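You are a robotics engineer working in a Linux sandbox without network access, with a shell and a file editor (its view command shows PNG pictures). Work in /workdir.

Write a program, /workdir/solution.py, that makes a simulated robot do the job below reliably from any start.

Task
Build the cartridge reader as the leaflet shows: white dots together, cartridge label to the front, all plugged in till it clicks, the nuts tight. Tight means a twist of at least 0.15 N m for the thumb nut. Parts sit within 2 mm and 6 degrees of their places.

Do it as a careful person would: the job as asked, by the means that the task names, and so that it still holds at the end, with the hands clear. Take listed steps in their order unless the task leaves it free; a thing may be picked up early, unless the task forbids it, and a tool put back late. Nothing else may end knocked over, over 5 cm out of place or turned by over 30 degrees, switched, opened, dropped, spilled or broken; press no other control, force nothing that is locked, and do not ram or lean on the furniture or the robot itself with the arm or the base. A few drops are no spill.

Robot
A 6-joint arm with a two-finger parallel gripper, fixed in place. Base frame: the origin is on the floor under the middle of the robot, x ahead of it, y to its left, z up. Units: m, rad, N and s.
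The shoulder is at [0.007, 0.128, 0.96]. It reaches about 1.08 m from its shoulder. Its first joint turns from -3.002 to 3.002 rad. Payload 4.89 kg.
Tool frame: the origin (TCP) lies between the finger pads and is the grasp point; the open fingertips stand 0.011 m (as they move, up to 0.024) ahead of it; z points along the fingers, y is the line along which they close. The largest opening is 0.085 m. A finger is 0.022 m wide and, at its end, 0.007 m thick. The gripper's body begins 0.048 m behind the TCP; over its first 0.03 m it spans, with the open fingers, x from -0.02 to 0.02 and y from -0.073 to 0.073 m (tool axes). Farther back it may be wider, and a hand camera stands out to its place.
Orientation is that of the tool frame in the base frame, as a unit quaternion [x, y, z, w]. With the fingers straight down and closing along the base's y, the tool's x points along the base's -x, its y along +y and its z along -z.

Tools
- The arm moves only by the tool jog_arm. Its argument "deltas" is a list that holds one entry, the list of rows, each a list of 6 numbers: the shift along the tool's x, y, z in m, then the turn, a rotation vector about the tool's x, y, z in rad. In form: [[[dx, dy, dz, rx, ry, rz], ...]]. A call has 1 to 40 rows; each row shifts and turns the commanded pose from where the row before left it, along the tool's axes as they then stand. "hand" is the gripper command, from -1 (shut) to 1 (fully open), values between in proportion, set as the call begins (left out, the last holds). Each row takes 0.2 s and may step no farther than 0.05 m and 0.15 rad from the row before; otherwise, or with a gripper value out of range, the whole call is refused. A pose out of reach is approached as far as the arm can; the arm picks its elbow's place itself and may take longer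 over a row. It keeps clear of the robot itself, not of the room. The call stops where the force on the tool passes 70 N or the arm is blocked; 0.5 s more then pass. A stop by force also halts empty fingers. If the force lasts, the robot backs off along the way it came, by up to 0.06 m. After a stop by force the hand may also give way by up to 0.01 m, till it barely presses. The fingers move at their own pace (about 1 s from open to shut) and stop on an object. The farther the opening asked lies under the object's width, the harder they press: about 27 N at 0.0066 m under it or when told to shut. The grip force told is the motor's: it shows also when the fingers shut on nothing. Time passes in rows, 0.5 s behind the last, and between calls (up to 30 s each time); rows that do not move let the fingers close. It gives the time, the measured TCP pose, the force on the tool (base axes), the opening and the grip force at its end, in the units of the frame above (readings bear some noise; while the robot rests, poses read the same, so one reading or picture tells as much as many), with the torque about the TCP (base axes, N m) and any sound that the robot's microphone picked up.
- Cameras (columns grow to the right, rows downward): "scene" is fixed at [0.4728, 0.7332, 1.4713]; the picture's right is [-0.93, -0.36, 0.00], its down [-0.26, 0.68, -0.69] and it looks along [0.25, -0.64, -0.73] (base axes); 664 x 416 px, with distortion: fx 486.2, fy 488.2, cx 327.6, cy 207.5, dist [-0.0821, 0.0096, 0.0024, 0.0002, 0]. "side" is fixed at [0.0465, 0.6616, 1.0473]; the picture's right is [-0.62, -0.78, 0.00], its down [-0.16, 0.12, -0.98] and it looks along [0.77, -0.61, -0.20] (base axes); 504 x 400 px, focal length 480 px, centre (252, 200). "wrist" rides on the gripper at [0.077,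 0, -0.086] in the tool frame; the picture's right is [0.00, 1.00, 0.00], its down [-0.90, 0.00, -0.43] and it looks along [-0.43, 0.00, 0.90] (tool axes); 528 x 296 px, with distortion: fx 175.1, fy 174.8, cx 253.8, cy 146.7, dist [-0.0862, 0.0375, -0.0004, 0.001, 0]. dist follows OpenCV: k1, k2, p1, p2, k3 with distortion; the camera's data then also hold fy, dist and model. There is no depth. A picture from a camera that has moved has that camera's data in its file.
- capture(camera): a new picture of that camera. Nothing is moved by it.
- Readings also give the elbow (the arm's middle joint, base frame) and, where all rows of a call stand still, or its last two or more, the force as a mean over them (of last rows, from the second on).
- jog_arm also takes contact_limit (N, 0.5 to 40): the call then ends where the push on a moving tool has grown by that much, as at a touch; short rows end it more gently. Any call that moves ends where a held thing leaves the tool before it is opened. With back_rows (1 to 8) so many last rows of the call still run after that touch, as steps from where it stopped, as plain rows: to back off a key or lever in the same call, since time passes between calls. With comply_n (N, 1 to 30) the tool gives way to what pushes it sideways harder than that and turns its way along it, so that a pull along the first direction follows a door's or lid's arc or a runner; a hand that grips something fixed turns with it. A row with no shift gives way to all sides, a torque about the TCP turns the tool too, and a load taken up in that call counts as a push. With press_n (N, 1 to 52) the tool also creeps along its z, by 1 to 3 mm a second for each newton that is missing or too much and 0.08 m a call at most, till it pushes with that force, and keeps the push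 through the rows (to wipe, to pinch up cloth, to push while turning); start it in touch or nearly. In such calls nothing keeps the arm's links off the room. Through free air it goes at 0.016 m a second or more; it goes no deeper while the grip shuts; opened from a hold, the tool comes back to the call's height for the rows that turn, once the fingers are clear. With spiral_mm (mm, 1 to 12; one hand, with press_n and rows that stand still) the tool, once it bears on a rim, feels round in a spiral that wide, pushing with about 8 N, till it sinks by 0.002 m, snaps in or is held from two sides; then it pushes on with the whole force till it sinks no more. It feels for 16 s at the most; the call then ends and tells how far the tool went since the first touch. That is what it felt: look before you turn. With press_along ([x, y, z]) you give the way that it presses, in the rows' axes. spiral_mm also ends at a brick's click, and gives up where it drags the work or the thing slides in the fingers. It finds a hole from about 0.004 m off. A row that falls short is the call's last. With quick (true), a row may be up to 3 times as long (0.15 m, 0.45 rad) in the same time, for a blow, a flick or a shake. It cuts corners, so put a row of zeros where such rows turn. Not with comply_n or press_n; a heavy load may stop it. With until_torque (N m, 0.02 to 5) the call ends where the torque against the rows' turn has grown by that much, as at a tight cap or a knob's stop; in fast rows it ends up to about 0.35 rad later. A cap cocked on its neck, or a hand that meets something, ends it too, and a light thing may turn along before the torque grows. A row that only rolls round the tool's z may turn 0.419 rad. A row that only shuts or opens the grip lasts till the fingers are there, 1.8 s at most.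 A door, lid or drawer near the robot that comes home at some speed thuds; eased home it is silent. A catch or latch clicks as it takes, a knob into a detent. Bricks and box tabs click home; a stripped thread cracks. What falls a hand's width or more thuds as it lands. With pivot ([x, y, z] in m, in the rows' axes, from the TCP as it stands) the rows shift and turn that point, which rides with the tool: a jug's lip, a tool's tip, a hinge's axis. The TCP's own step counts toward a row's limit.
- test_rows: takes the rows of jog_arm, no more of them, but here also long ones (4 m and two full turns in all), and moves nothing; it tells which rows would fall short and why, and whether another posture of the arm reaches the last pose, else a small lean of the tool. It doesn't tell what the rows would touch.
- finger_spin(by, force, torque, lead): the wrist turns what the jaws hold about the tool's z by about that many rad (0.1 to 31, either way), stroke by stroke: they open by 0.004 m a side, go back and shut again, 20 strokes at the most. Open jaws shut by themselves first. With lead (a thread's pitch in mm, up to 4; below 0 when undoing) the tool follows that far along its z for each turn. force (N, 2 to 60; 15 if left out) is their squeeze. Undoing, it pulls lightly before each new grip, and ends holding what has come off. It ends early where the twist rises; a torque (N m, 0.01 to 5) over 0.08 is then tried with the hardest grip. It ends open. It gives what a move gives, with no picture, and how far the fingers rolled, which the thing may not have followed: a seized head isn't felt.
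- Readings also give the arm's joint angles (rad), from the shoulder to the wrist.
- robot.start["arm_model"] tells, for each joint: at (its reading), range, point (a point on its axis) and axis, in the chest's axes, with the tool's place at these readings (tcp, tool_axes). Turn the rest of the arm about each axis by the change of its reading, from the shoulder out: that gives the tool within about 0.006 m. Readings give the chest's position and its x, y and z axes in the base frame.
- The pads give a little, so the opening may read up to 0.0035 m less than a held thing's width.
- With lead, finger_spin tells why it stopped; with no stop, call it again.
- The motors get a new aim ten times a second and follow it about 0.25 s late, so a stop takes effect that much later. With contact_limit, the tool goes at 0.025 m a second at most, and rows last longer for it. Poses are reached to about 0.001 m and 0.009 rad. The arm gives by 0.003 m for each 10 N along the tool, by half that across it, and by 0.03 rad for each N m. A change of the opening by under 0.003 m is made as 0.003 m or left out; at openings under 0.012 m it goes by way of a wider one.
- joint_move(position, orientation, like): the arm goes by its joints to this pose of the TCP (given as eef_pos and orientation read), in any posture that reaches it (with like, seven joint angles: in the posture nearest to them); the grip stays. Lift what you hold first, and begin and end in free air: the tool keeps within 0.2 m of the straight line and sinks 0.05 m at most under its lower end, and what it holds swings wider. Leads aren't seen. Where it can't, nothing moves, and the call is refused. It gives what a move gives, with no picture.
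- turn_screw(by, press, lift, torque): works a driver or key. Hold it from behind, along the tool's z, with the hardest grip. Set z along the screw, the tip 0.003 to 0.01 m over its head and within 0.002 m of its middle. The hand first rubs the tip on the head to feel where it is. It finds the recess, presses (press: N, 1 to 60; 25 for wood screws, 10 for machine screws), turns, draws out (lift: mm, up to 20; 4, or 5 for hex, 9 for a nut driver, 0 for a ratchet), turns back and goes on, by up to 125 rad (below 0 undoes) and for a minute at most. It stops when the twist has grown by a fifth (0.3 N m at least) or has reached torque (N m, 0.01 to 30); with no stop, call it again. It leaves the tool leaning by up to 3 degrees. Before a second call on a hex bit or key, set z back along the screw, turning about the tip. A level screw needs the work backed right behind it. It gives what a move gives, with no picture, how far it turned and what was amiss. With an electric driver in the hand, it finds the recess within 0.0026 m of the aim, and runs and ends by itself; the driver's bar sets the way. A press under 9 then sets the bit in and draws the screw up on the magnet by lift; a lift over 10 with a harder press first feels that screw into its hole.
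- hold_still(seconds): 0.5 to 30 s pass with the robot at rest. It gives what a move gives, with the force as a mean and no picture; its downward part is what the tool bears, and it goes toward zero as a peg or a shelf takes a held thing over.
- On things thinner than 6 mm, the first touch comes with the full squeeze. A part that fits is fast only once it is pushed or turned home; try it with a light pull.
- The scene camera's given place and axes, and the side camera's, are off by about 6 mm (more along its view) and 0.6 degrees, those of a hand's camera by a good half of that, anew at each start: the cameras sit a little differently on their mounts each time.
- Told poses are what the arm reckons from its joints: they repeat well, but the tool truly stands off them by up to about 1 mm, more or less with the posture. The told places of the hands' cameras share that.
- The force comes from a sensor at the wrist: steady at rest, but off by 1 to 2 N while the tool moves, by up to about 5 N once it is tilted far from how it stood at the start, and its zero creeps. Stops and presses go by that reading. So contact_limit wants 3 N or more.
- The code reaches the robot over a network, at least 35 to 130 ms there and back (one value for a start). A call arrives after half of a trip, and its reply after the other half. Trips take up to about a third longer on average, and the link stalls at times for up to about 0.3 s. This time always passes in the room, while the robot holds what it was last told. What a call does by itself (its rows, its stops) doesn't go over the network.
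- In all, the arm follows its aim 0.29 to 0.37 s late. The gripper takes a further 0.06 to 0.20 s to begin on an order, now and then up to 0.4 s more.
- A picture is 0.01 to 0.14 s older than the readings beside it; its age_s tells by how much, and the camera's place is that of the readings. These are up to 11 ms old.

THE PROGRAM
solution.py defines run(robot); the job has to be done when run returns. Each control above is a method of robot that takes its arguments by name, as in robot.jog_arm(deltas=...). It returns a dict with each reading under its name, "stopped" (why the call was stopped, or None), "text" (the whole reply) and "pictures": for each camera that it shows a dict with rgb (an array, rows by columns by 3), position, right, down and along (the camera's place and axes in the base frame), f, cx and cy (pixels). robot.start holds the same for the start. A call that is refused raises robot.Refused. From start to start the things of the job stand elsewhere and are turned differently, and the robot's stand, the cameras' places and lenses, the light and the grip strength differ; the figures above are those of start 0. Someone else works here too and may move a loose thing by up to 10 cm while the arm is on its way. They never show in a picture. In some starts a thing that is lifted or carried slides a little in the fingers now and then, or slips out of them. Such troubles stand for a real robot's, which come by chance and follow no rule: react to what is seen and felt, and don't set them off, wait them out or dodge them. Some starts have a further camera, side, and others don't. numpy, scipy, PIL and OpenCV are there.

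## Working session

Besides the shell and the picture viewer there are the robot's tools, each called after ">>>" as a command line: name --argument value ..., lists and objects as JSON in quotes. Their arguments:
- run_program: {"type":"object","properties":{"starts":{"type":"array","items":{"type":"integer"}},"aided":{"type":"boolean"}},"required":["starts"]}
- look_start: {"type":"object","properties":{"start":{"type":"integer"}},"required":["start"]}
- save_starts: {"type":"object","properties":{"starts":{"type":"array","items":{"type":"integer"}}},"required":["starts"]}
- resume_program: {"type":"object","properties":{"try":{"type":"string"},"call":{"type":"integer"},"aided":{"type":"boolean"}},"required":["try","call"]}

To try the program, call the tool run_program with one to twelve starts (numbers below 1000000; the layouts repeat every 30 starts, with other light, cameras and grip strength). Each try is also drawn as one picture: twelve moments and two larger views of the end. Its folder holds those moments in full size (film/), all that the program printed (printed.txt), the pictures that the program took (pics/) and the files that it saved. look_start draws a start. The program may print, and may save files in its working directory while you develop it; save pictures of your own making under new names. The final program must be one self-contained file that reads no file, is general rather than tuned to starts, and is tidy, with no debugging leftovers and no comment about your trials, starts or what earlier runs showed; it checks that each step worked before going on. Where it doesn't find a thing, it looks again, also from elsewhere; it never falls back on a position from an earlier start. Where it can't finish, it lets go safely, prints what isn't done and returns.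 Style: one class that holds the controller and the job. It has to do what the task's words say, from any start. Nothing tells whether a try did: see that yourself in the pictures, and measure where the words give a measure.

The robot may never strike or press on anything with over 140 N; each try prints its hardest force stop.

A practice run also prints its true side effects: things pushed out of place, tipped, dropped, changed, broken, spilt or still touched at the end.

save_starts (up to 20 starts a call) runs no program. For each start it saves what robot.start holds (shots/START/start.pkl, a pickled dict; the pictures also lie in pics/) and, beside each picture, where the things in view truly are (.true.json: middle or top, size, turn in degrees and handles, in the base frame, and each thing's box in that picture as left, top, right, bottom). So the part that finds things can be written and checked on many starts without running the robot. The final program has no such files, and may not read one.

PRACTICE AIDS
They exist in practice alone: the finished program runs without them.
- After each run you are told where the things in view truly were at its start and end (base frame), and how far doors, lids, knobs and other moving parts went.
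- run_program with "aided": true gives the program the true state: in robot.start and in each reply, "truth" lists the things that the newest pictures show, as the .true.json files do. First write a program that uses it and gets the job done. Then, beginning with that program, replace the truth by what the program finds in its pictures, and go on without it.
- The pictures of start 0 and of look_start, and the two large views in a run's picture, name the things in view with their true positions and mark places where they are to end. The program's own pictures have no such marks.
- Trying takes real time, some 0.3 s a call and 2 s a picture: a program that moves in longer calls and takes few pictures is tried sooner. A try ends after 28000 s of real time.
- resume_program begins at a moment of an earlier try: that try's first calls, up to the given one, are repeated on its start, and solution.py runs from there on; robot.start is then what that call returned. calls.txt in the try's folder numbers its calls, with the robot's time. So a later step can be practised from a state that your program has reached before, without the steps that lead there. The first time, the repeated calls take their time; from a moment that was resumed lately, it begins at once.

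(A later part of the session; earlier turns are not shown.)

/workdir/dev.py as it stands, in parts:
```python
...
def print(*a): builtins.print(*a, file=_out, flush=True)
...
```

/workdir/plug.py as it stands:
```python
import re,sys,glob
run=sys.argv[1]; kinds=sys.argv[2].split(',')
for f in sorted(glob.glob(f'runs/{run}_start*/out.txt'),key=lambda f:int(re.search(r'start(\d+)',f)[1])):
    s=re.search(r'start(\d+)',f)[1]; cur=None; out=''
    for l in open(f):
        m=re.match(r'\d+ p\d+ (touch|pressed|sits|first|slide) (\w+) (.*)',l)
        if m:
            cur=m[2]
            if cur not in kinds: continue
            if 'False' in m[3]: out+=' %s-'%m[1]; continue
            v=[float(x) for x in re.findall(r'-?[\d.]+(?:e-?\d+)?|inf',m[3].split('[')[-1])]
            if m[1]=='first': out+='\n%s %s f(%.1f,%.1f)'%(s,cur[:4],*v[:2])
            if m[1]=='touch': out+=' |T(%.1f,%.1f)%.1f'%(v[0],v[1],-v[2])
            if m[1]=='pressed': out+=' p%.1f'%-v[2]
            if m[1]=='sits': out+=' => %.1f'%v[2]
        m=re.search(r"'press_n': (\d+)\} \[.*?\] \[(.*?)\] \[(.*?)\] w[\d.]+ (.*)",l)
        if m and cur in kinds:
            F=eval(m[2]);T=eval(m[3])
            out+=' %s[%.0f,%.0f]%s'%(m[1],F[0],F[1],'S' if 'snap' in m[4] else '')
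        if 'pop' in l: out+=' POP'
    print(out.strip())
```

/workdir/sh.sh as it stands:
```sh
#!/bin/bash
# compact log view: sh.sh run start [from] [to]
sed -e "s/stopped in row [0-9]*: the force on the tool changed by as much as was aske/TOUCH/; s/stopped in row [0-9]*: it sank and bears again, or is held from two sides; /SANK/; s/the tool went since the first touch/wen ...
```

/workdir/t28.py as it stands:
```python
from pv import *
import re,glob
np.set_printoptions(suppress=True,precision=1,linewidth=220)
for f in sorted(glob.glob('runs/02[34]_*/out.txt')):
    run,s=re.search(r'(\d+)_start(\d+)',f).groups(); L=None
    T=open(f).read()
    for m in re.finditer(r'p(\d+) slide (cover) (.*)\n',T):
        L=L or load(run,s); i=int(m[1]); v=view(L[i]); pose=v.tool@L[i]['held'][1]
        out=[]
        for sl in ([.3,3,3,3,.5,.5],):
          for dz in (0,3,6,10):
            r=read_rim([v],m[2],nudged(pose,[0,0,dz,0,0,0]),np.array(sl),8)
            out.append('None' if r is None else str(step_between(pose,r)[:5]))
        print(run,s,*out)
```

```bash
cd /workdir && export OPENBLAS_NUM_THREADS=1 && sed -i 's/\[.3,3,3,3,.5,.5\]/[.5,3,3,3,1.5,.5]/' t28.py && python t28.py | cut -c1-130 | head -30; ./sh.sh 024 18 | grep -n -A42 "step 9" | cut -c1-200; python plug.py 024 controller,display,chip,knob,cartridge | cut -c1-170
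```

```text
023 0 [-0.2 -0.5  0.1  0.2 -0.1] [-0.2 -0.5  0.7  0.1 -0.5] [-0.1 -0.5  0.8  0.1 -0.5] [-0.3 -0.5  0.4  0.1 -0.3]
023 14 [-0.3 -0.1 -0.3  0.1 -0.3] [-0.2 -0.1  0.4 -0.  -0.7] [-0.3 -0.1  0.2  0.1 -0.6] [-0.3 -0.1 -0.1  0.2 -0.3]
023 23 [-0.5  0.2  0.1  0.1  0.1] [-0.4  0.1  1.   0.1 -0.4] [-0.4  0.1  0.9  0.1 -0.4] [-0.5  0.1  0.7  0.  -0.2]
023 26 [-0.   0.3 -0.6  0.3  0. ] [-0.   0.2 -0.   0.1 -0.4] [-0.   0.3 -0.3  0.3 -0.2] [ 0.   0.2 -0.5  0.1 -0. ]
023 3 [-0.4 -0.4  0.   0.3  0.1] [-0.3 -0.4  0.9  0.4 -0.5] [-0.3 -0.4  0.9  0.3 -0.4] [-0.3 -0.4  0.5  0.2 -0.2]
023 5 [-0.3  0.3  0.4 -0.1 -0.1] [-0.3  0.3  0.4 -0.1 -0.2] [-0.3  0.3  0.5 -0.1 -0.2] [-0.3  0.3  0.5 -0.1 -0.2]
023 6 [-0.4  0.4 -0.1  0.  -0. ] [-0.3  0.3  0.7  0.1 -0.6] [-0.4  0.3  0.4 -0.1 -0.3] [-0.3  0.3  0.2  0.  -0.2]
023 7 [-0.2  0.3 -0.3  0.1 -0. ] [-0.3  0.3 -0.2  0.2 -0.1] [-0.3  0.3 -0.1  0.2 -0.2] [-0.3  0.3 -0.1  0.3 -0.2]
023 8 [-0.5  0.   0.   0.3 -0. ] [-0.4  0.   0.7  0.3 -0.5] [-0.5 -0.   0.7  0.3 -0.5] [-0.5  0.   0.2  0.4 -0.2]
023 9 [-0.3 -0.8 -0.1 -0.1 -0.1] [-0.3 -0.9  0.5  0.  -0.6] [-0.3 -0.8  0.2 -0.1 -0.3] [-0.3 -0.8  0.   0.  -0.2]
024 1 [ 0.   0.1 -0.2 -0.1  0.2] [ 0.1  0.1  0.4 -0.1 -0.3] [ 0.1  0.1  0.3 -0.1 -0.2] [-1.3  1.   8.9 -0.5 -0.6]
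024 10 [-0.2  0.2  0.3 -0.  -0.3] [-0.1  0.2  1.2 -0.1 -1. ] [-0.1  0.5  4.  -0.3 -2.9] [-0.2  0.2  0.7 -0.1 -0.6]
024 11 [-0.1  0.4 -0.   0.3  0.1] [-0.1  0.4  0.7  0.3 -0.5] [-0.1  0.4  0.6  0.3 -0.4] [-0.1  0.4  0.5  0.3 -0.2]
024 12 [-0.1 -0.2 -0.4  0.3 -0.1] [-0.2 -0.2  0.2  0.3 -0.6] [-0.1 -0.2  0.1  0.2 -0.5] [-0.1 -0.2 -0.3  0.3 -0.3]
024 13 [ 0.1 -0.2 -0.3  0.3  0.2] [ 0.1 -0.2 -0.3  0.3  0.2] [ 0.1 -0.2 -0.3  0.3  0.2] [ 0.1 -0.2 -0.3  0.3  0.3]
024 15 [-0.4 -0.2 -0.   0.4 -0.4] [-0.3 -0.2 -0.1  0.3 -0.3] [-0.3 -0.2 -0.2  0.3 -0.2] [-0.3 -0.2 -0.1  0.3 -0.3]
024 16 [-0.2 -0.1 -0.2  0.2 -0.1] [-0.1 -0.1  0.6  0.2 -0.6] [-0.1 -0.1  0.4  0.2 -0.4] [-0.2 -0.1  0.   0.3 -0.2]
024 18 [-0.3 -0.2 -0.1 -0.4 -0.3] [-0.3 -0.2  0.8 -0.3 -0.9] [-0.3 -0.2  0.7 -0.4 -0.8] [-0.2 -0.2  0.4 -0.5 -0.6]
024 20 [-0.1  0.3 -0.3  0.3 -0.1] [-0.1  0.3  0.1  0.4 -0.4] [-0.1  0.2 -0.   0.2 -0.3] [-0.1  0.3 -0.1  0.4 -0.3]
024 4 [-0.3  0.8  0.3  0.2  0. ] [-0.3  0.8  1.2  0.  -0.6] [-0.3  0.8  1.1  0.1 -0.5] [-0.3  0.9  0.9  0.2 -0.4]
191:== step 9 after call 462 time 640 cpu 22
192-649 p136 found controller [747.8 308. 749.9] yaw -141.5 tilt 0.0 | err [ 0.8 -1. -1.1] yaw -1 true tilt 0
193-653 p137 still controller 0.6
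194-658 p137 gripped controller [747.8 308. 749.9] yaw -141.5 tilt 0.0 | err [ 0.8 -1. -1.1] yaw -1 true tilt 0 True 18.5 [-0. 0. 0. -0. 0. 0.]
195-658 p138 first controller [0.1 0. ]
196-666 p139 slide controller [ 0. -2.1 0. 0. -0. -0. ]
197- 675 #485 {lim: 4} [747.8 308.4 774.8] [0.7, 0.6, 1.0] [-0.09, 0.1, -0.01] w18.5 ['TOUCH']
198-675 p139 set down controller [747.9 307.8 750.3] yaw -141.5 tilt 0.0 | err [-47.1 282.8 -36.7] yaw -142 true tilt 0
199-Another try at the controller: it slid in the fingers.
200-690 p143 track base board [-0.04 0.06 -0.05] 0.4
201- NOT ACCEPTED inf [(array([-39., 274., 7.]), 129.0, 0)]
202-698 p147 found controller [747.6 308.2 749.7] yaw -141.3 tilt 0.0 | err [ 0.6 -0.8 -1.3] yaw -0 true tilt 0
203-702 p148 still controller 0.5
204-707 p148 gripped controller [747.6 308.2 749.7] yaw -141.3 tilt 0.0 | err [ 0.6 -0.8 -1.3] yaw -0 true tilt 0 True 18.5 [-0. 0. 0. -0. 0. -0.]
205-707 p149 first controller [0. 0.3]
206-716 p150 slide controller [-0. -0. -0. -0. -0. -0.]
207- 718 #519 {lim: 4} [794.3 25. 803.7] [1.0, 0.6, -0.3] [-0.07, 0.15, -0.02] w18.5 ['TOUCH']
208-718 p150 touch controller [ 0. 0.1 -7.3 0.1 -0.1 0. ]
209- 720 #520 {P: 13} [794.4 24.6 801.8] [-3.1, 1.4, 14.3] [-0.18, 0.28, -0.03] w18.5 []
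210-720 p150 pressed controller [ 0.4 0. -5.4 0.1 0.2 -0.1]
211- 723 #521 {P: 26} [794.7 25.6 797.2] [-9.5, 2.7, 25.1] [-0.1, 0.33, 0.0] w18.5 []
212- 725 #522 {P: 32} [794.8 25.5 797.1] [-9.5, 4.5, 31.2] [0.02, 0.38, -0.02] w18.5 []
213- 727 #523 {P: 38} [794.8 25.4 796.8] [-9.6, 3.6, 38.8] [0.08, 0.38, -0.01] w18.5 []
214-742 p154 track base board [ 0.48 -0.27 0.04] 0.4
215-742 p154 sits controller [794.8 25.2 774.1] yaw 0.1 tilt 0.0 | err [-0.2 -0.8 -3.9] yaw 0 true tilt 11 [-0.1 0.6 0.7 -0. ]
216- NOT ACCEPTED 0.7 [(array([ 8., -9., 34.]), -90.0, 11)]
217-745 p155 still controller 0.5
218-749 p155 gripped controller [794.8 25.2 774.1] yaw 0.1 tilt 0.0 | err [-0.2 -0.8 -3.9] yaw 0 true tilt 11 True 18.5 [ 0. 0. -1. 0. -0. 180.]
219-749 p156 first controller [-0.1 0.7]
220- 752 #542 {P: 26} [795. 24.9 797.3] [-6.7, 0.7, 26.4] [0.29, 0.37, -0.02] w18.5 []
221- 754 #543 {P: 32} [795. 24.9 796.6] [-8.9, 0.7, 32.1] [0.26, 0.39, -0.06] w18.5 []
222- 756 #544 {P: 38} [795.1 24.9 796.3] [-7.6, 0.2, 35.9] [0.13, 0.42, -0.05] w18.5 []
223-772 p160 track base board [ 0.06 0.13 -0.02] 0.4
224-772 p160 sits controller [795. 25.4 773.9] yaw 0.1 tilt 0.0 | err [ 0. -0.6 -4.1] yaw 0 true tilt 11 [0. 0.8 0.6 0. ]
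225- NOT ACCEPTED 0.6 [(array([ 8., -9., 34.]), -90.0, 11)]
226-779 p161 still controller 0.6
227-783 p161 gripped controller [795. 25.4 773.9] yaw 0.1 tilt 0.0 | err [ 0. -0.6 -4.1] yaw 0 true tilt 11 False 18.5 [ 0. 0. -2. 0. -0. 180.]
228-783 p162 first controller [-0. 0.4]
229- 785 #563 {P: 26} [795.2 25.4 798.9] [-5.9, 0.3, 26.1] [0.24, 0.39, 0.03] w18.5 []
230- 787 #564 {P: 32} [795.1 25.1 797.5] [-6.2, 0.2, 32.2] [0.05, 0.37, 0.0] w18.5 []
231- 790 #565 {P: 38} [795.2 25.2 797. ] [-7.9, 0.4, 37.8] [0.02, 0.43, -0.03] w18.5 []
232-805 p166 track base board [0.34 0.16 0.04] 0.5
233-805 p166 sits controller [795.3 25.6 774. ] yaw 0.2 tilt 0.0 | err [ 0.3 -0.4 -4. ] yaw 0 true tilt 11 [-0. 0.8 0.6 0. ]
1 chip f(0.1,0.3) |T(-0.1,0.3)1.1 13[-2,0] p0.7 24[-6,0]S => 0.0
1 chip f(0.0,0.5) |T(-0.4,0.0)1.1 13[-3,0] p0.7 24[-6,0]S => 0.3
1 disp f(0.1,0.1) |T(0.1,0.0)7.2 13[-4,0] p3.0 26[-6,1]S => 0.6
1 cont f(0.2,0.2)
1 cont f(0.0,0.1) |T(0.2,0.1)6.0 13[-3,0] p2.9 26[-6,0]S => 0.2
1 knob f(0.0,-0.1) |T(0.3,-0.1)1.2 13[-0,0] p0.8 20[-4,1]S => 0.0
1 cart f(-0.0,0.5) |T(0.3,-0.1)9.3 13[-2,1] p4.8 25[-2,1]S => 0.3
4 chip f(0.2,-0.8) |T(0.3,1.0)4.1 13[-2,-0] p3.8 |T(0.3,1.1)3.9 13[-3,-0] p3.7 |T(-0.5,-1.1)1.8 13[1,1] p0.9 24[-2,1]S => 0.6
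4 chip f(0.2,-0.5) |T(0.1,-0.0)3.1 13[-3,1] p0.7 24[-6,1]S => 0.2
4 disp f(0.2,0.4)
4 disp f(0.2,-0.5) |T(-0.3,-0.3)6.0 13[-3,2] p2.7 26[-5,1]S => -0.1
4 cont f(-0.1,0.3) |T(-0.0,0.5)6.2 13[-2,0] p2.6 26[-6,2]S => 0.8
4 knob f(0.0,0.6) |T(-0.5,0.1)1.3 13[-4,1] p0.9 20[-5,2]S => -0.1
4 cart f(-0.0,0.7) |T(0.4,-0.0)9.2 13[-2,0] p5.3 25[-4,2]S => 0.6
10 chip f(-0.2,0.6) |T(0.1,-0.8)1.3 13[-1,1] p1.0 24[-4,1]S => 0.3
10 chip f(-0.1,-0.0) |T(0.8,0.3)2.7 13[-5,0]S p0.1 => 0.9
10 disp f(0.0,0.8) slide-
10 disp f(0.0,0.9) slide-
10 disp f(0.0,1.1) |T(-0.5,-0.2)6.5 13[-4,0] p2.9 26[-7,0]S => 0.8
10 cont f(0.2,-0.4)
10 cont f(0.1,-0.1) |T(-0.8,-0.2)5.7 13[-3,1] p5.2 |T(0.4,0.1)7.0 13[-4,-0] p3.1 26[-8,0]S => 0.1
10 knob f(-0.0,0.0) |T(-0.4,-0.2)2.1 13[-5,0] p1.7 20[-7,1]S => 0.4
10 cart f(-0.0,0.8) |T(0.4,-0.2)8.7 13[-3,-0] p5.2 25[-6,-0]S => 0.6
11 chip f(-0.2,-0.2)
11 chip f(-0.1,-0.6) |T(-0.3,0.4)1.4 13[-3,0] p0.9 24[-6,-0]S => 0.3
11 chip f(-0.1,-0.5) |T(0.3,1.1)3.7 13[-1,0]S p0.0 => 0.9
11 disp f(-0.3,-0.4) |T(0.1,0.2)5.4 13[-3,0] p2.2 26[-5,0]S => 0.1
11 cont f(-0.1,-0.2) |T(-0.4,0.1)5.8 13[-3,1] p2.9 26[-6,0]S => 0.2
11 knob f(0.0,-0.0) |T(-0.2,0.3)1.2 13[-2,0] p0.7 20[-4,0]S => 0.1
11 cart f(0.0,1.0) |T(0.3,0.6)7.7 13[-2,-0] p4.7 25[-4,0]S => 0.4
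12 chip f(0.2,-0.0) |T(0.1,0.5)1.0 13[-3,0] p0.4 24[-4,-2]S => 0.1
12 chip f(-0.2,0.6) |T(-0.2,0.4)1.0 13[-2,-2] p0.6 24[-3,-1]S => 0.6
12 disp f(-0.2,1.1) slide-
12 disp f(-0.2,1.0) slide-
12 disp f(-0.0,0.8) |T(0.2,0.2)6.1 13[-2,0] p2.8 26[-6,1]S => 0.2
12 cont f(-0.2,0.3) |T(-0.5,0.6)6.3 13[-3,-0] p5.3 |T(0.1,0.5)6.7 13[-2,-1] p3.2 26[-4,-1]S => -0.2
12 knob f(-0.0,-0.7)
12 knob f(-0.0,-1.3)
12 knob f(-0.0,-0.7)
12 knob f(-0.0,-0.2)
12 knob f(-0.0,-0.6) |T(-0.4,-0.3)1.1 13[-2,-2] p0.8 20[-4,1]S => 0.1
12 cart f(0.0,0.8) |T(-0.3,-0.3)6.5 13[-2,0] p4.2 25[-3,0]S => 0.2
13 chip f(0.4,-0.0) |T(-0.5,-0.3)2.8 13[-1,0] p1.1 24[-4,1]S => 0.7
13 chip f(0.2,0.3) |T(-0.2,-0.4)1.6 13[-1,0] p1.0 24[-4,2]S => 0.1
13 disp f(0.2,-0.0) |T(-0.1,0.2)6.2 13[-3,0] p3.0 26[-7,1]S => 0.1
13 cont f(-0.4,-0.1) |T(-0.3,0.0)6.7 13[-1,1] p3.4 26[-6,1]S => -0.1
13 knob f(0.0,0.3) |T(-0.6,0.8)11.2 13[-3,2] p10.9 |T(-0.2,1.2)11.1 13[-2,2] p10.8 |T(-0.1,-1.2)1.4 13[-2,2] p0.9 20[-2,3]S => 0.2
13 cart f(-0.0,0.6) |T(-0.2,0.3)10.0 13[-2,3] p5.6 25[-3,5]S => 0.6
15 chip f(0.2,0.3) |T(0.3,0.0)1.4 13[0,-0] p0.9 24[-2,0]S => 0.1
15 chip f(0.1,0.2) |T(-0.1,0.6)1.5 13[-2,1] p1.0 24[-5,1]S => 0.9
15 disp f(0.1,1.1) |T(-0.7,-0.4)6.0 13[-3,1] p2.4 26[-7,1]S => 0.4
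15 cont f(0.0,-0.2) |T(0.1,0.2)6.6 13[-3,1] p3.0 26[-8,2]S => 0.3
15 knob f(-0.0,-0.1) |T(-0.0,0.1)1.4 13[-3,0] p1.2 20[-5,1]S => -0.2
15 cart f(-0.0,0.9) |T(0.4,-0.3)9.3 13[-2,1] p4.8 25[-4,3]S => 0.5
16 chip f(-0.2,0.3) |T(-0.3,-0.8)3.5 13[-3,-1]S p0.0 => 0.5
16 chip f(0.2,-0.1) |T(0.1,0.8)4.2 13[-2,-1] p3.5 |T(0.2,0.5)3.5 13[-3,0] p3.4 |T(-0.5,-0.4)2.1 13[-2,-0] p1.5 24[-6,-0]S => 0.6
16 disp f(inf,inf)
16 disp f(0.2,-0.4) |T(-0.1,0.2)6.2 13[-3,-0] p2.8 26[-6,-0]S => 0.3
16 cont f(-0.2,0.0) |T(0.5,0.6)6.1 13[-2,0] p5.4 |T(0.3,0.6)6.3 13[-2,-0] p3.5 26[-6,-0]S => 1.3
16 knob f(-0.0,0.9)
16 knob f(-0.0,-0.3) |T(0.7,0.7)1.5 13[-3,0] p0.9 20[-5,0]S => 0.5
16 cart f(0.0,1.1) |T(-1.1,1.0)8.4 13[-2,2] p4.7 25[-5,2]S => 0.8

18 chip f(0.1,0.5) |T(-0.0,-0.3)2.0 13[-2,1] p1.3 24[-7,1]S => 0.1
18 chip f(0.0,-0.3) |T(0.1,-0.2)1.6 13[-2,1] p0.8 24[-4,3]S => 0.3
18 disp f(-0.1,-0.3) |T(-0.0,-0.3)6.2 13[-1,1] p5.1 |T(-0.6,0.5)6.7 13[-3,1] p5.4 |T(-0.3,-0.5)5.6 13[-2,1] p5.3 |T(0.9,0.0)5.9 13[-1,1] p5.0 |T(-2.0,0.4)6.1 13[-3,2] p5.
18 cont f(0.1,0.0)
18 cont f(0.0,0.3) |T(0.0,0.1)7.3 13[-3,1] p5.4 26[-10,3] 32[-10,4] 38[-10,4] => 0.7
18 cont f(-0.1,0.7) 26[-7,1] 32[-9,1] 38[-8,0] => 0.6
18 cont f(-0.0,0.4) 26[-6,0] 32[-6,0] 38[-8,0] => 0.6
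18 knob f(-0.0,0.2) |T(0.0,0.4)1.5 13[-2,1] p1.1 20[-5,2]S => 0.5
18 cart f(0.0,0.7) |T(0.6,0.1)9.8 13[-3,2] p5.3 25[-4,4]S => 0.6
19 chip f(-0.3,-0.2) |T(0.3,-0.4)1.8 13[-0,1] p1.2 24[-2,0]S => 0.1
19 chip f(-0.2,-0.0)
19 chip f(-0.2,-0.1) |T(0.0,-0.4)1.2 13[-0,0] p0.7 24[-3,2]S => 0.4
19 disp f(0.2,0.8)
19 disp f(0.3,-0.3)
19 disp f(0.3,0.9)
19 disp f(0.3,0.7)
19 disp f(0.3,0.4)
19 disp f(0.3,1.2)
19 disp f(0.4,0.5)
19 disp f(0.3,1.0)
19 disp f(0.3,1.0) slide-
20 chip f(-0.1,0.3) |T(-0.4,0.3)1.4 13[-2,-1] p1.0 24[-3,0]S => 0.2
20 chip f(-0.3,0.2) |T(0.1,-0.4)1.6 13[-3,-1] p1.2 24[-6,-1]S => 0.3
20 disp f(-0.1,0.4) |T(0.8,1.4)6.2 13[-2,0] p5.9 |T(0.2,1.0)5.9 13[-2,-0] p5.4 |T(0.1,-1.3)6.2 13[-7,-2] p5.4 |T(1.5,-0.3)6.3 13[-2,-0] p6.0 |T(-1.2,0.4)6.6 13[-3,-1] p3.
20 cont f(-0.1,0.7)
20 cont f(-0.2,0.2) |T(-0.1,0.3)6.4 13[-4,-1] p2.8 26[-8,-3]S => 0.2
20 knob f(-0.0,-0.3) |T(0.2,0.1)1.2 13[-1,-1] p1.1 20[-4,-0]S => 0.1
20 cart f(0.0,0.7) |T(0.2,-0.4)9.0 13[-4,-1] p4.5 25[-4,1]S => 0.7
```

```bash
cd /workdir && cp solution.py sol_024.py && sed -n 518,526p runs/024_start18/calls.txt | cut -c1-150; cat > solution.py <<'E'
def run(robot):
    def show(r):
        t = robot.capture(camera='wrist').get('truth')
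        print(r['eef_pos'], r['ft_force'], r['wrist_torque'], r['width'], [l for l in r['text'].split('\n') if 'heard' in l or 'left' in l], [(x['name'], x['centre'], x['tilt']) for x in t if 'board' in x['name'] or 'controller' in x['name'] or 'base' in x['name']])
    show(robot.start)
    for k in range(6):
        show(robot.jog_arm(deltas=[[[0, 0, -.004, 0, 0, 0], [0] * 6, [0] * 6]]))
E
```

```text
518 716.8 s jog_arm
519 718.0 s jog_arm
520 720.4 s jog_arm
521 722.7 s jog_arm
522 725.0 s jog_arm
523 727.4 s jog_arm
524 730.0 s jog_arm
525 731.7 s jog_arm
526 732.9 s jog_arm
```

>>> resume_program --try "024_start18" --call 523 --aided true

```text
start 18: the program ran to its end; ended at 736 s after 13 calls; force stops 0; side effects: cr cpu is still touched; picture: runs/025_start18/film.png
truly, at the start (base frame, m): spacer middle [0.621, -0.077, 0.747], turned 158.0 degrees; spacer middle [0.677, 0.138, 0.749], turned -121.0 degrees; spacer middle [0.709, -0.073, 0.749], turned -75.0 degrees; spacer middle [0.636, 0.14, 0.749], turned -149.0 degrees; reader board middle [0.876, 0.328, 0.769], turned 172.0 degrees; clear cover middle [0.85, -0.179, 0.761], turned -90.0 degrees; memory chip middle [0.801, 0.151, 0.748], turned -160.0 degrees; memory chip middle [0.631, 0.019, 0.748], turned -11.0 degrees; controller module middle [0.747, 0.309, 0.751], turned 129.0 degrees; display module middle [0.632, 0.27, 0.75], turned -1.0 degrees; thumb nut middle [0.75, -0.115, 0.75], turned 44.0 degrees; thumb nut middle [0.735, -0.159, 0.75], turned -90.0 degrees; thumb nut middle [0.675, -0.104, 0.75], turned -90.0 degrees; thumb nut middle [0.686, -0.173, 0.75], turned -31.0 degrees; menu knob middle [0.693, -0.339, 0.747], turned 114.0 degrees; game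 cartridge middle [0.735, -0.226, 0.773], turned -90.0 degrees
truly, at the end (base frame, m): spacer middle [0.735, -0.039, 0.759], turned 136.0 degrees; spacer middle [0.839, -0.039, 0.759], turned -114.0 degrees; spacer middle [0.735, 0.111, 0.759], turned -88.0 degrees; spacer middle [0.839, 0.111, 0.759], turned -153.0 degrees; reader board middle [0.787, 0.036, 0.784], turned -90.0 degrees; clear cover middle [0.851, -0.179, 0.761], turned -90.0 degrees; memory chip middle [0.795, 0.078, 0.77], turned -90.0 degrees; memory chip middle [0.759, 0.077, 0.77], turned -90.0 degrees; controller module middle [0.795, 0.025, 0.782], turned -90.0 degrees; display module middle [0.757, 0.025, 0.774], turned -90.0 degrees; thumb nut middle [0.751, -0.115, 0.75], turned 44.0 degrees; thumb nut middle [0.736, -0.159, 0.75], turned -90.0 degrees; thumb nut middle [0.676, -0.104, 0.75], turned -90.0 degrees; thumb nut middle [0.687, -0.173, 0.75], turned -31.0 degrees; menu knob middle [0.693, -0.339, 0.747], turned 114.0 degrees; game cartridge middle [0.736, -0.226, 0.773], turned -90.0 degrees
[0.7947, 0.0253, 0.7968] [-9.6, 3.6, 38.8] [0.08, 0.38, -0.01] 0.0185 [] [('reader board', [0.787, 0.036, 0.783], 0), ('controller module', [0.795, 0.025, 0.777], 8)]
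[0.7948, 0.0253, 0.7969] [-7.2, 3.2, 30.4] [0.12, 0.2, -0.04] 0.0185 [] [('reader board', [0.787, 0.036, 0.783], 0), ('controller module', [0.795, 0.025, 0.777], 8)]
[0.7949, 0.0253, 0.7969] [-5.2, 3.1, 22.5] [0.09, 0.13, -0.04] 0.0185 [] [('reader board', [0.787, 0.036, 0.784], 0), ('controller module', [0.795, 0.025, 0.777], 8)]
[0.7949, 0.0253, 0.797] [-2.7, 3.1, 14.5] [0.04, 0.06, -0.04] 0.0185 [] [('reader board', [0.787, 0.036, 0.784], 0), ('controller module', [0.795, 0.025, 0.777], 8)]
[0.795, 0.0253, 0.7971] [-1.4, 0.7, 6.6] [0.04, 0.09, -0.04] 0.0185 [] [('reader board', [0.787, 0.036, 0.784], 0), ('controller module', [0.795, 0.025, 0.777], 8)]
[0.7949, 0.0252, 0.7981] [0.7, 0.0, -0.4] [-0.03, 0.14, -0.01] 0.0185 [] [('reader board', [0.787, 0.036, 0.784], 0), ('controller module', [0.795, 0.025, 0.778], 8)]
[0.7948, 0.0252, 0.8023] [1.2, 0.7, -0.6] [-0.07, 0.19, -0.04] 0.0185 [] [('reader board', [0.787, 0.036, 0.784], 0), ('controller module', [0.795, 0.025, 0.782], 8)]
```

```bash
cd /workdir && cat > solution.py <<'E'
def run(robot):
    def show(r):
        print(r['eef_pos'], r['ft_force'], r['wrist_torque'], r['width'], [l for l in r['text'].split('\n') if 'heard' in l or 'left' in l or 'command' in l])
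    print(robot.start['text'])
    show(robot.jog_arm(deltas=[[[0] * 6]], hand=25.5 / 42.5 - 1))
    show(robot.jog_arm(deltas=[[[0] * 6]]))
    show(robot.jog_arm(deltas=[[[0, 0, -.035 / 3, 0, 0, 0]] * 3 + [[0] * 6]]))
E
```

```text
(no output)
```

>>> resume_program --try "024_start18" --call 523

```text
start 18: the program ran to its end; ended at 733 s after 3 calls; force stops 0; side effects: none; picture: runs/026_start18/film.png
truly, at the start (base frame, m): spacer middle [0.621, -0.077, 0.747], turned 158.0 degrees; spacer middle [0.677, 0.138, 0.749], turned -121.0 degrees; spacer middle [0.709, -0.073, 0.749], turned -75.0 degrees; spacer middle [0.636, 0.14, 0.749], turned -149.0 degrees; reader board middle [0.876, 0.328, 0.769], turned 172.0 degrees; clear cover middle [0.85, -0.179, 0.761], turned -90.0 degrees; memory chip middle [0.801, 0.151, 0.748], turned -160.0 degrees; memory chip middle [0.631, 0.019, 0.748], turned -11.0 degrees; controller module middle [0.747, 0.309, 0.751], turned 129.0 degrees; display module middle [0.632, 0.27, 0.75], turned -1.0 degrees; thumb nut middle [0.75, -0.115, 0.75], turned 44.0 degrees; thumb nut middle [0.735, -0.159, 0.75], turned -90.0 degrees; thumb nut middle [0.675, -0.104, 0.75], turned -90.0 degrees; thumb nut middle [0.686, -0.173, 0.75], turned -31.0 degrees; menu knob middle [0.693, -0.339, 0.747], turned 114.0 degrees; game cartridge middle [0.735, -0.226, 0.773], turned -90.0 degrees
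truly, at the end (base frame, m): spacer middle [0.735, 0.111, 0.759], turned -88.0 degrees; reader board middle [0.787, 0.036, 0.784], turned -90.0 degrees; clear cover middle [0.851, -0.179, 0.761], turned -90.0 degrees; memory chip middle [0.795, 0.078, 0.77], turned -90.0 degrees; memory chip middle [0.759, 0.078, 0.77], turned -90.0 degrees; controller module middle [0.795, 0.026, 0.778], turned -90.0 degrees; display module middle [0.757, 0.026, 0.774], turned -90.0 degrees; thumb nut middle [0.751, -0.115, 0.75], turned 44.0 degrees; thumb nut middle [0.736, -0.159, 0.75], turned -90.0 degrees; thumb nut middle [0.676, -0.104, 0.75], turned -90.0 degrees; thumb nut middle [0.687, -0.173, 0.75], turned -31.0 degrees; menu knob middle [0.693, -0.339, 0.747], turned 114.0 degrees; game cartridge middle [0.736, -0.226, 0.773], turned -90.0 degrees; reader base middle [0.786, 0.036, 0.772], turned -90.0 degrees; reader kit mat middle [0.776, 0.036, 0.746], turned -90.0 degrees; cartridge reader leaflet middle [1.115, 0.065, 0.873], turned -86.0 degrees
time: 727.4
eef_pos: [0.7947, 0.0253, 0.7968]
orientation: [0.708, -0.706, 0.002, -0.003]
ft_force: [-9.6, 3.6, 38.8]
mean force: [-11.8, 3.2, 37.12]
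wrist_torque: [0.08, 0.38, -0.01]
width: 0.0185
grip_force: 38.6
joint angles: [-0.15, 0.785, 0.0, 1.393, 2.182, 1.567, -1.723]
elbow: [0.358, -0.0379, 1.261]
joints allow a turn about the tool's z of: [4.712, -1.222]
chest position: [-0.0012, 0.0, 0.96]
chest axes: [[1.0, 0.0, 0.0013], [0.0, 1.0, 0.0], [-0.0013, 0.0, 1.0]]
[0.7946, 0.0254, 0.7972] [0.6, 0.5, -0.1] [-0.06, 0.08, 0.0] 0.0252 []
[0.7946, 0.0254, 0.7972] [0.6, 0.4, 0.1] [-0.04, 0.09, -0.01] 0.0252 []
[0.795, 0.0249, 0.8135] [1.1, 0.7, -0.8] [-0.09, 0.17, -0.04] 0.0252 []
```

```bash
cd /workdir && cat > solution.py <<'E'
def run(robot):
    def show(t, r):
        print(t, r['eef_pos'], r['ft_force'], r['width'], [l for l in r['text'].split('\n') if 'heard' in l or 'left' in l or 'command' in l or 'stop' in l])
    def up(d, **k): show('up %g' % d, robot.jog_arm(deltas=[[[0, 0, -d / 1000, 0, 0, 0]] + [[0] * 6] * 3], **k))
    def press(f, **k): show('press %g' % f, robot.jog_arm(deltas=[[[0] * 6] * 8], press_n=f, press_along=[0, 0, 1], **k))
    up(22); up(0)
    up(-8, contact_limit=4)
    press(13); up(0)
    for k in range(5): up(2)
    up(-8, contact_limit=4)
    press(26)
    show('open', robot.jog_arm(deltas=[[[0] * 6]], hand=25.5 / 42.5 - 1))
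    up(0)
    for k in range(6): up(4)
E
```

```text
(no output)
```

>>> resume_program --try "024_start18" --call 523

```text
start 18: the program ran to its end; ended at 760 s after 20 calls; force stops 0; side effects: none; picture: runs/027_start18/film.png
truly, at the start (base frame, m): spacer middle [0.621, -0.077, 0.747], turned 158.0 degrees; spacer middle [0.677, 0.138, 0.749], turned -121.0 degrees; spacer middle [0.709, -0.073, 0.749], turned -75.0 degrees; spacer middle [0.636, 0.14, 0.749], turned -149.0 degrees; reader board middle [0.876, 0.328, 0.769], turned 172.0 degrees; clear cover middle [0.85, -0.179, 0.761], turned -90.0 degrees; memory chip middle [0.801, 0.151, 0.748], turned -160.0 degrees; memory chip middle [0.631, 0.019, 0.748], turned -11.0 degrees; controller module middle [0.747, 0.309, 0.751], turned 129.0 degrees; display module middle [0.632, 0.27, 0.75], turned -1.0 degrees; thumb nut middle [0.75, -0.115, 0.75], turned 44.0 degrees; thumb nut middle [0.735, -0.159, 0.75], turned -90.0 degrees; thumb nut middle [0.675, -0.104, 0.75], turned -90.0 degrees; thumb nut middle [0.686, -0.173, 0.75], turned -31.0 degrees; menu knob middle [0.693, -0.339, 0.747], turned 114.0 degrees; game cartridge middle [0.735, -0.226, 0.773], turned -90.0 degrees
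truly, at the end (base frame, m): spacer middle [0.735, 0.111, 0.759], turned -88.0 degrees; reader board middle [0.787, 0.036, 0.784], turned -90.0 degrees; clear cover middle [0.851, -0.179, 0.761], turned -90.0 degrees; memory chip middle [0.795, 0.078, 0.77], turned -90.0 degrees; memory chip middle [0.759, 0.078, 0.77], turned -90.0 degrees; controller module middle [0.795, 0.025, 0.778], turned -90.0 degrees; display module middle [0.757, 0.026, 0.774], turned -90.0 degrees; thumb nut middle [0.751, -0.115, 0.75], turned 44.0 degrees; thumb nut middle [0.736, -0.159, 0.75], turned -90.0 degrees; thumb nut middle [0.676, -0.104, 0.75], turned -90.0 degrees; thumb nut middle [0.687, -0.173, 0.75], turned -31.0 degrees; menu knob middle [0.693, -0.339, 0.747], turned 114.0 degrees; game cartridge middle [0.736, -0.226, 0.773], turned -90.0 degrees; reader base middle [0.787, 0.036, 0.772], turned -90.0 degrees; reader kit mat middle [0.776, 0.036, 0.746], turned -90.0 degrees; cartridge reader leaflet middle [1.115, 0.065, 0.873], turned -86.0 degrees
up 22 [0.7949, 0.0254, 0.8005] [1.2, 0.2, 0.5] 0.0185 []
up 0 [0.7949, 0.0255, 0.8005] [1.0, 0.2, 0.8] 0.0185 []
up -8 [0.7948, 0.0255, 0.7988] [1.3, 0.5, -0.8] 0.0185 ["stopped in row 2: the force on the tool changed by as much as was asked; the commanded pose now lies on the row's line, as far along as the tool got"]
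press 13 [0.7949, 0.0253, 0.7972] [-3.6, 1.3, 14.0] 0.0185 []
up 0 [0.795, 0.0253, 0.7972] [-3.4, 1.2, 13.9] 0.0185 []
up 2 [0.795, 0.0253, 0.7973] [-2.5, 1.0, 9.9] 0.0185 []
up 2 [0.795, 0.0253, 0.7973] [-1.2, 1.0, 6.2] 0.0185 []
up 2 [0.795, 0.0253, 0.7973] [0.3, 0.6, 2.4] 0.0185 []
up 2 [0.795, 0.0253, 0.7983] [1.0, 0.4, -0.2] 0.0185 []
up 2 [0.7951, 0.0253, 0.8009] [1.0, 0.4, 0.9] 0.0185 []
up -8 [0.7947, 0.0252, 0.7987] [1.1, 0.6, -1.1] 0.0185 ["stopped in row 2: the force on the tool changed by as much as was asked; the commanded pose now lies on the row's line, as far along as the tool got"]
press 26 [0.7949, 0.0252, 0.7969] [-6.9, 1.5, 24.3] 0.0185 []
open [0.7949, 0.0253, 0.7971] [1.1, 0.2, -0.1] 0.0252 []
up 0 [0.7949, 0.0253, 0.7971] [0.9, 0.3, 0.0] 0.0252 []
up 4 [0.7957, 0.0252, 0.7958] [-1.8, 0.6, 13.5] 0.0252 []
up 4 [0.7953, 0.0253, 0.7963] [-0.7, -0.6, 6.3] 0.0247 []
up 4 [0.7953, 0.0253, 0.7966] [0.8, 0.3, 0.1] 0.0252 []
up 4 [0.7951, 0.0252, 0.8009] [1.5, 0.0, -0.7] 0.0252 []
up 4 [0.7953, 0.0252, 0.8048] [1.2, 0.1, -1.3] 0.0252 []
up 4 [0.795, 0.0254, 0.8089] [0.8, 0.4, -0.9] 0.0252 []
```

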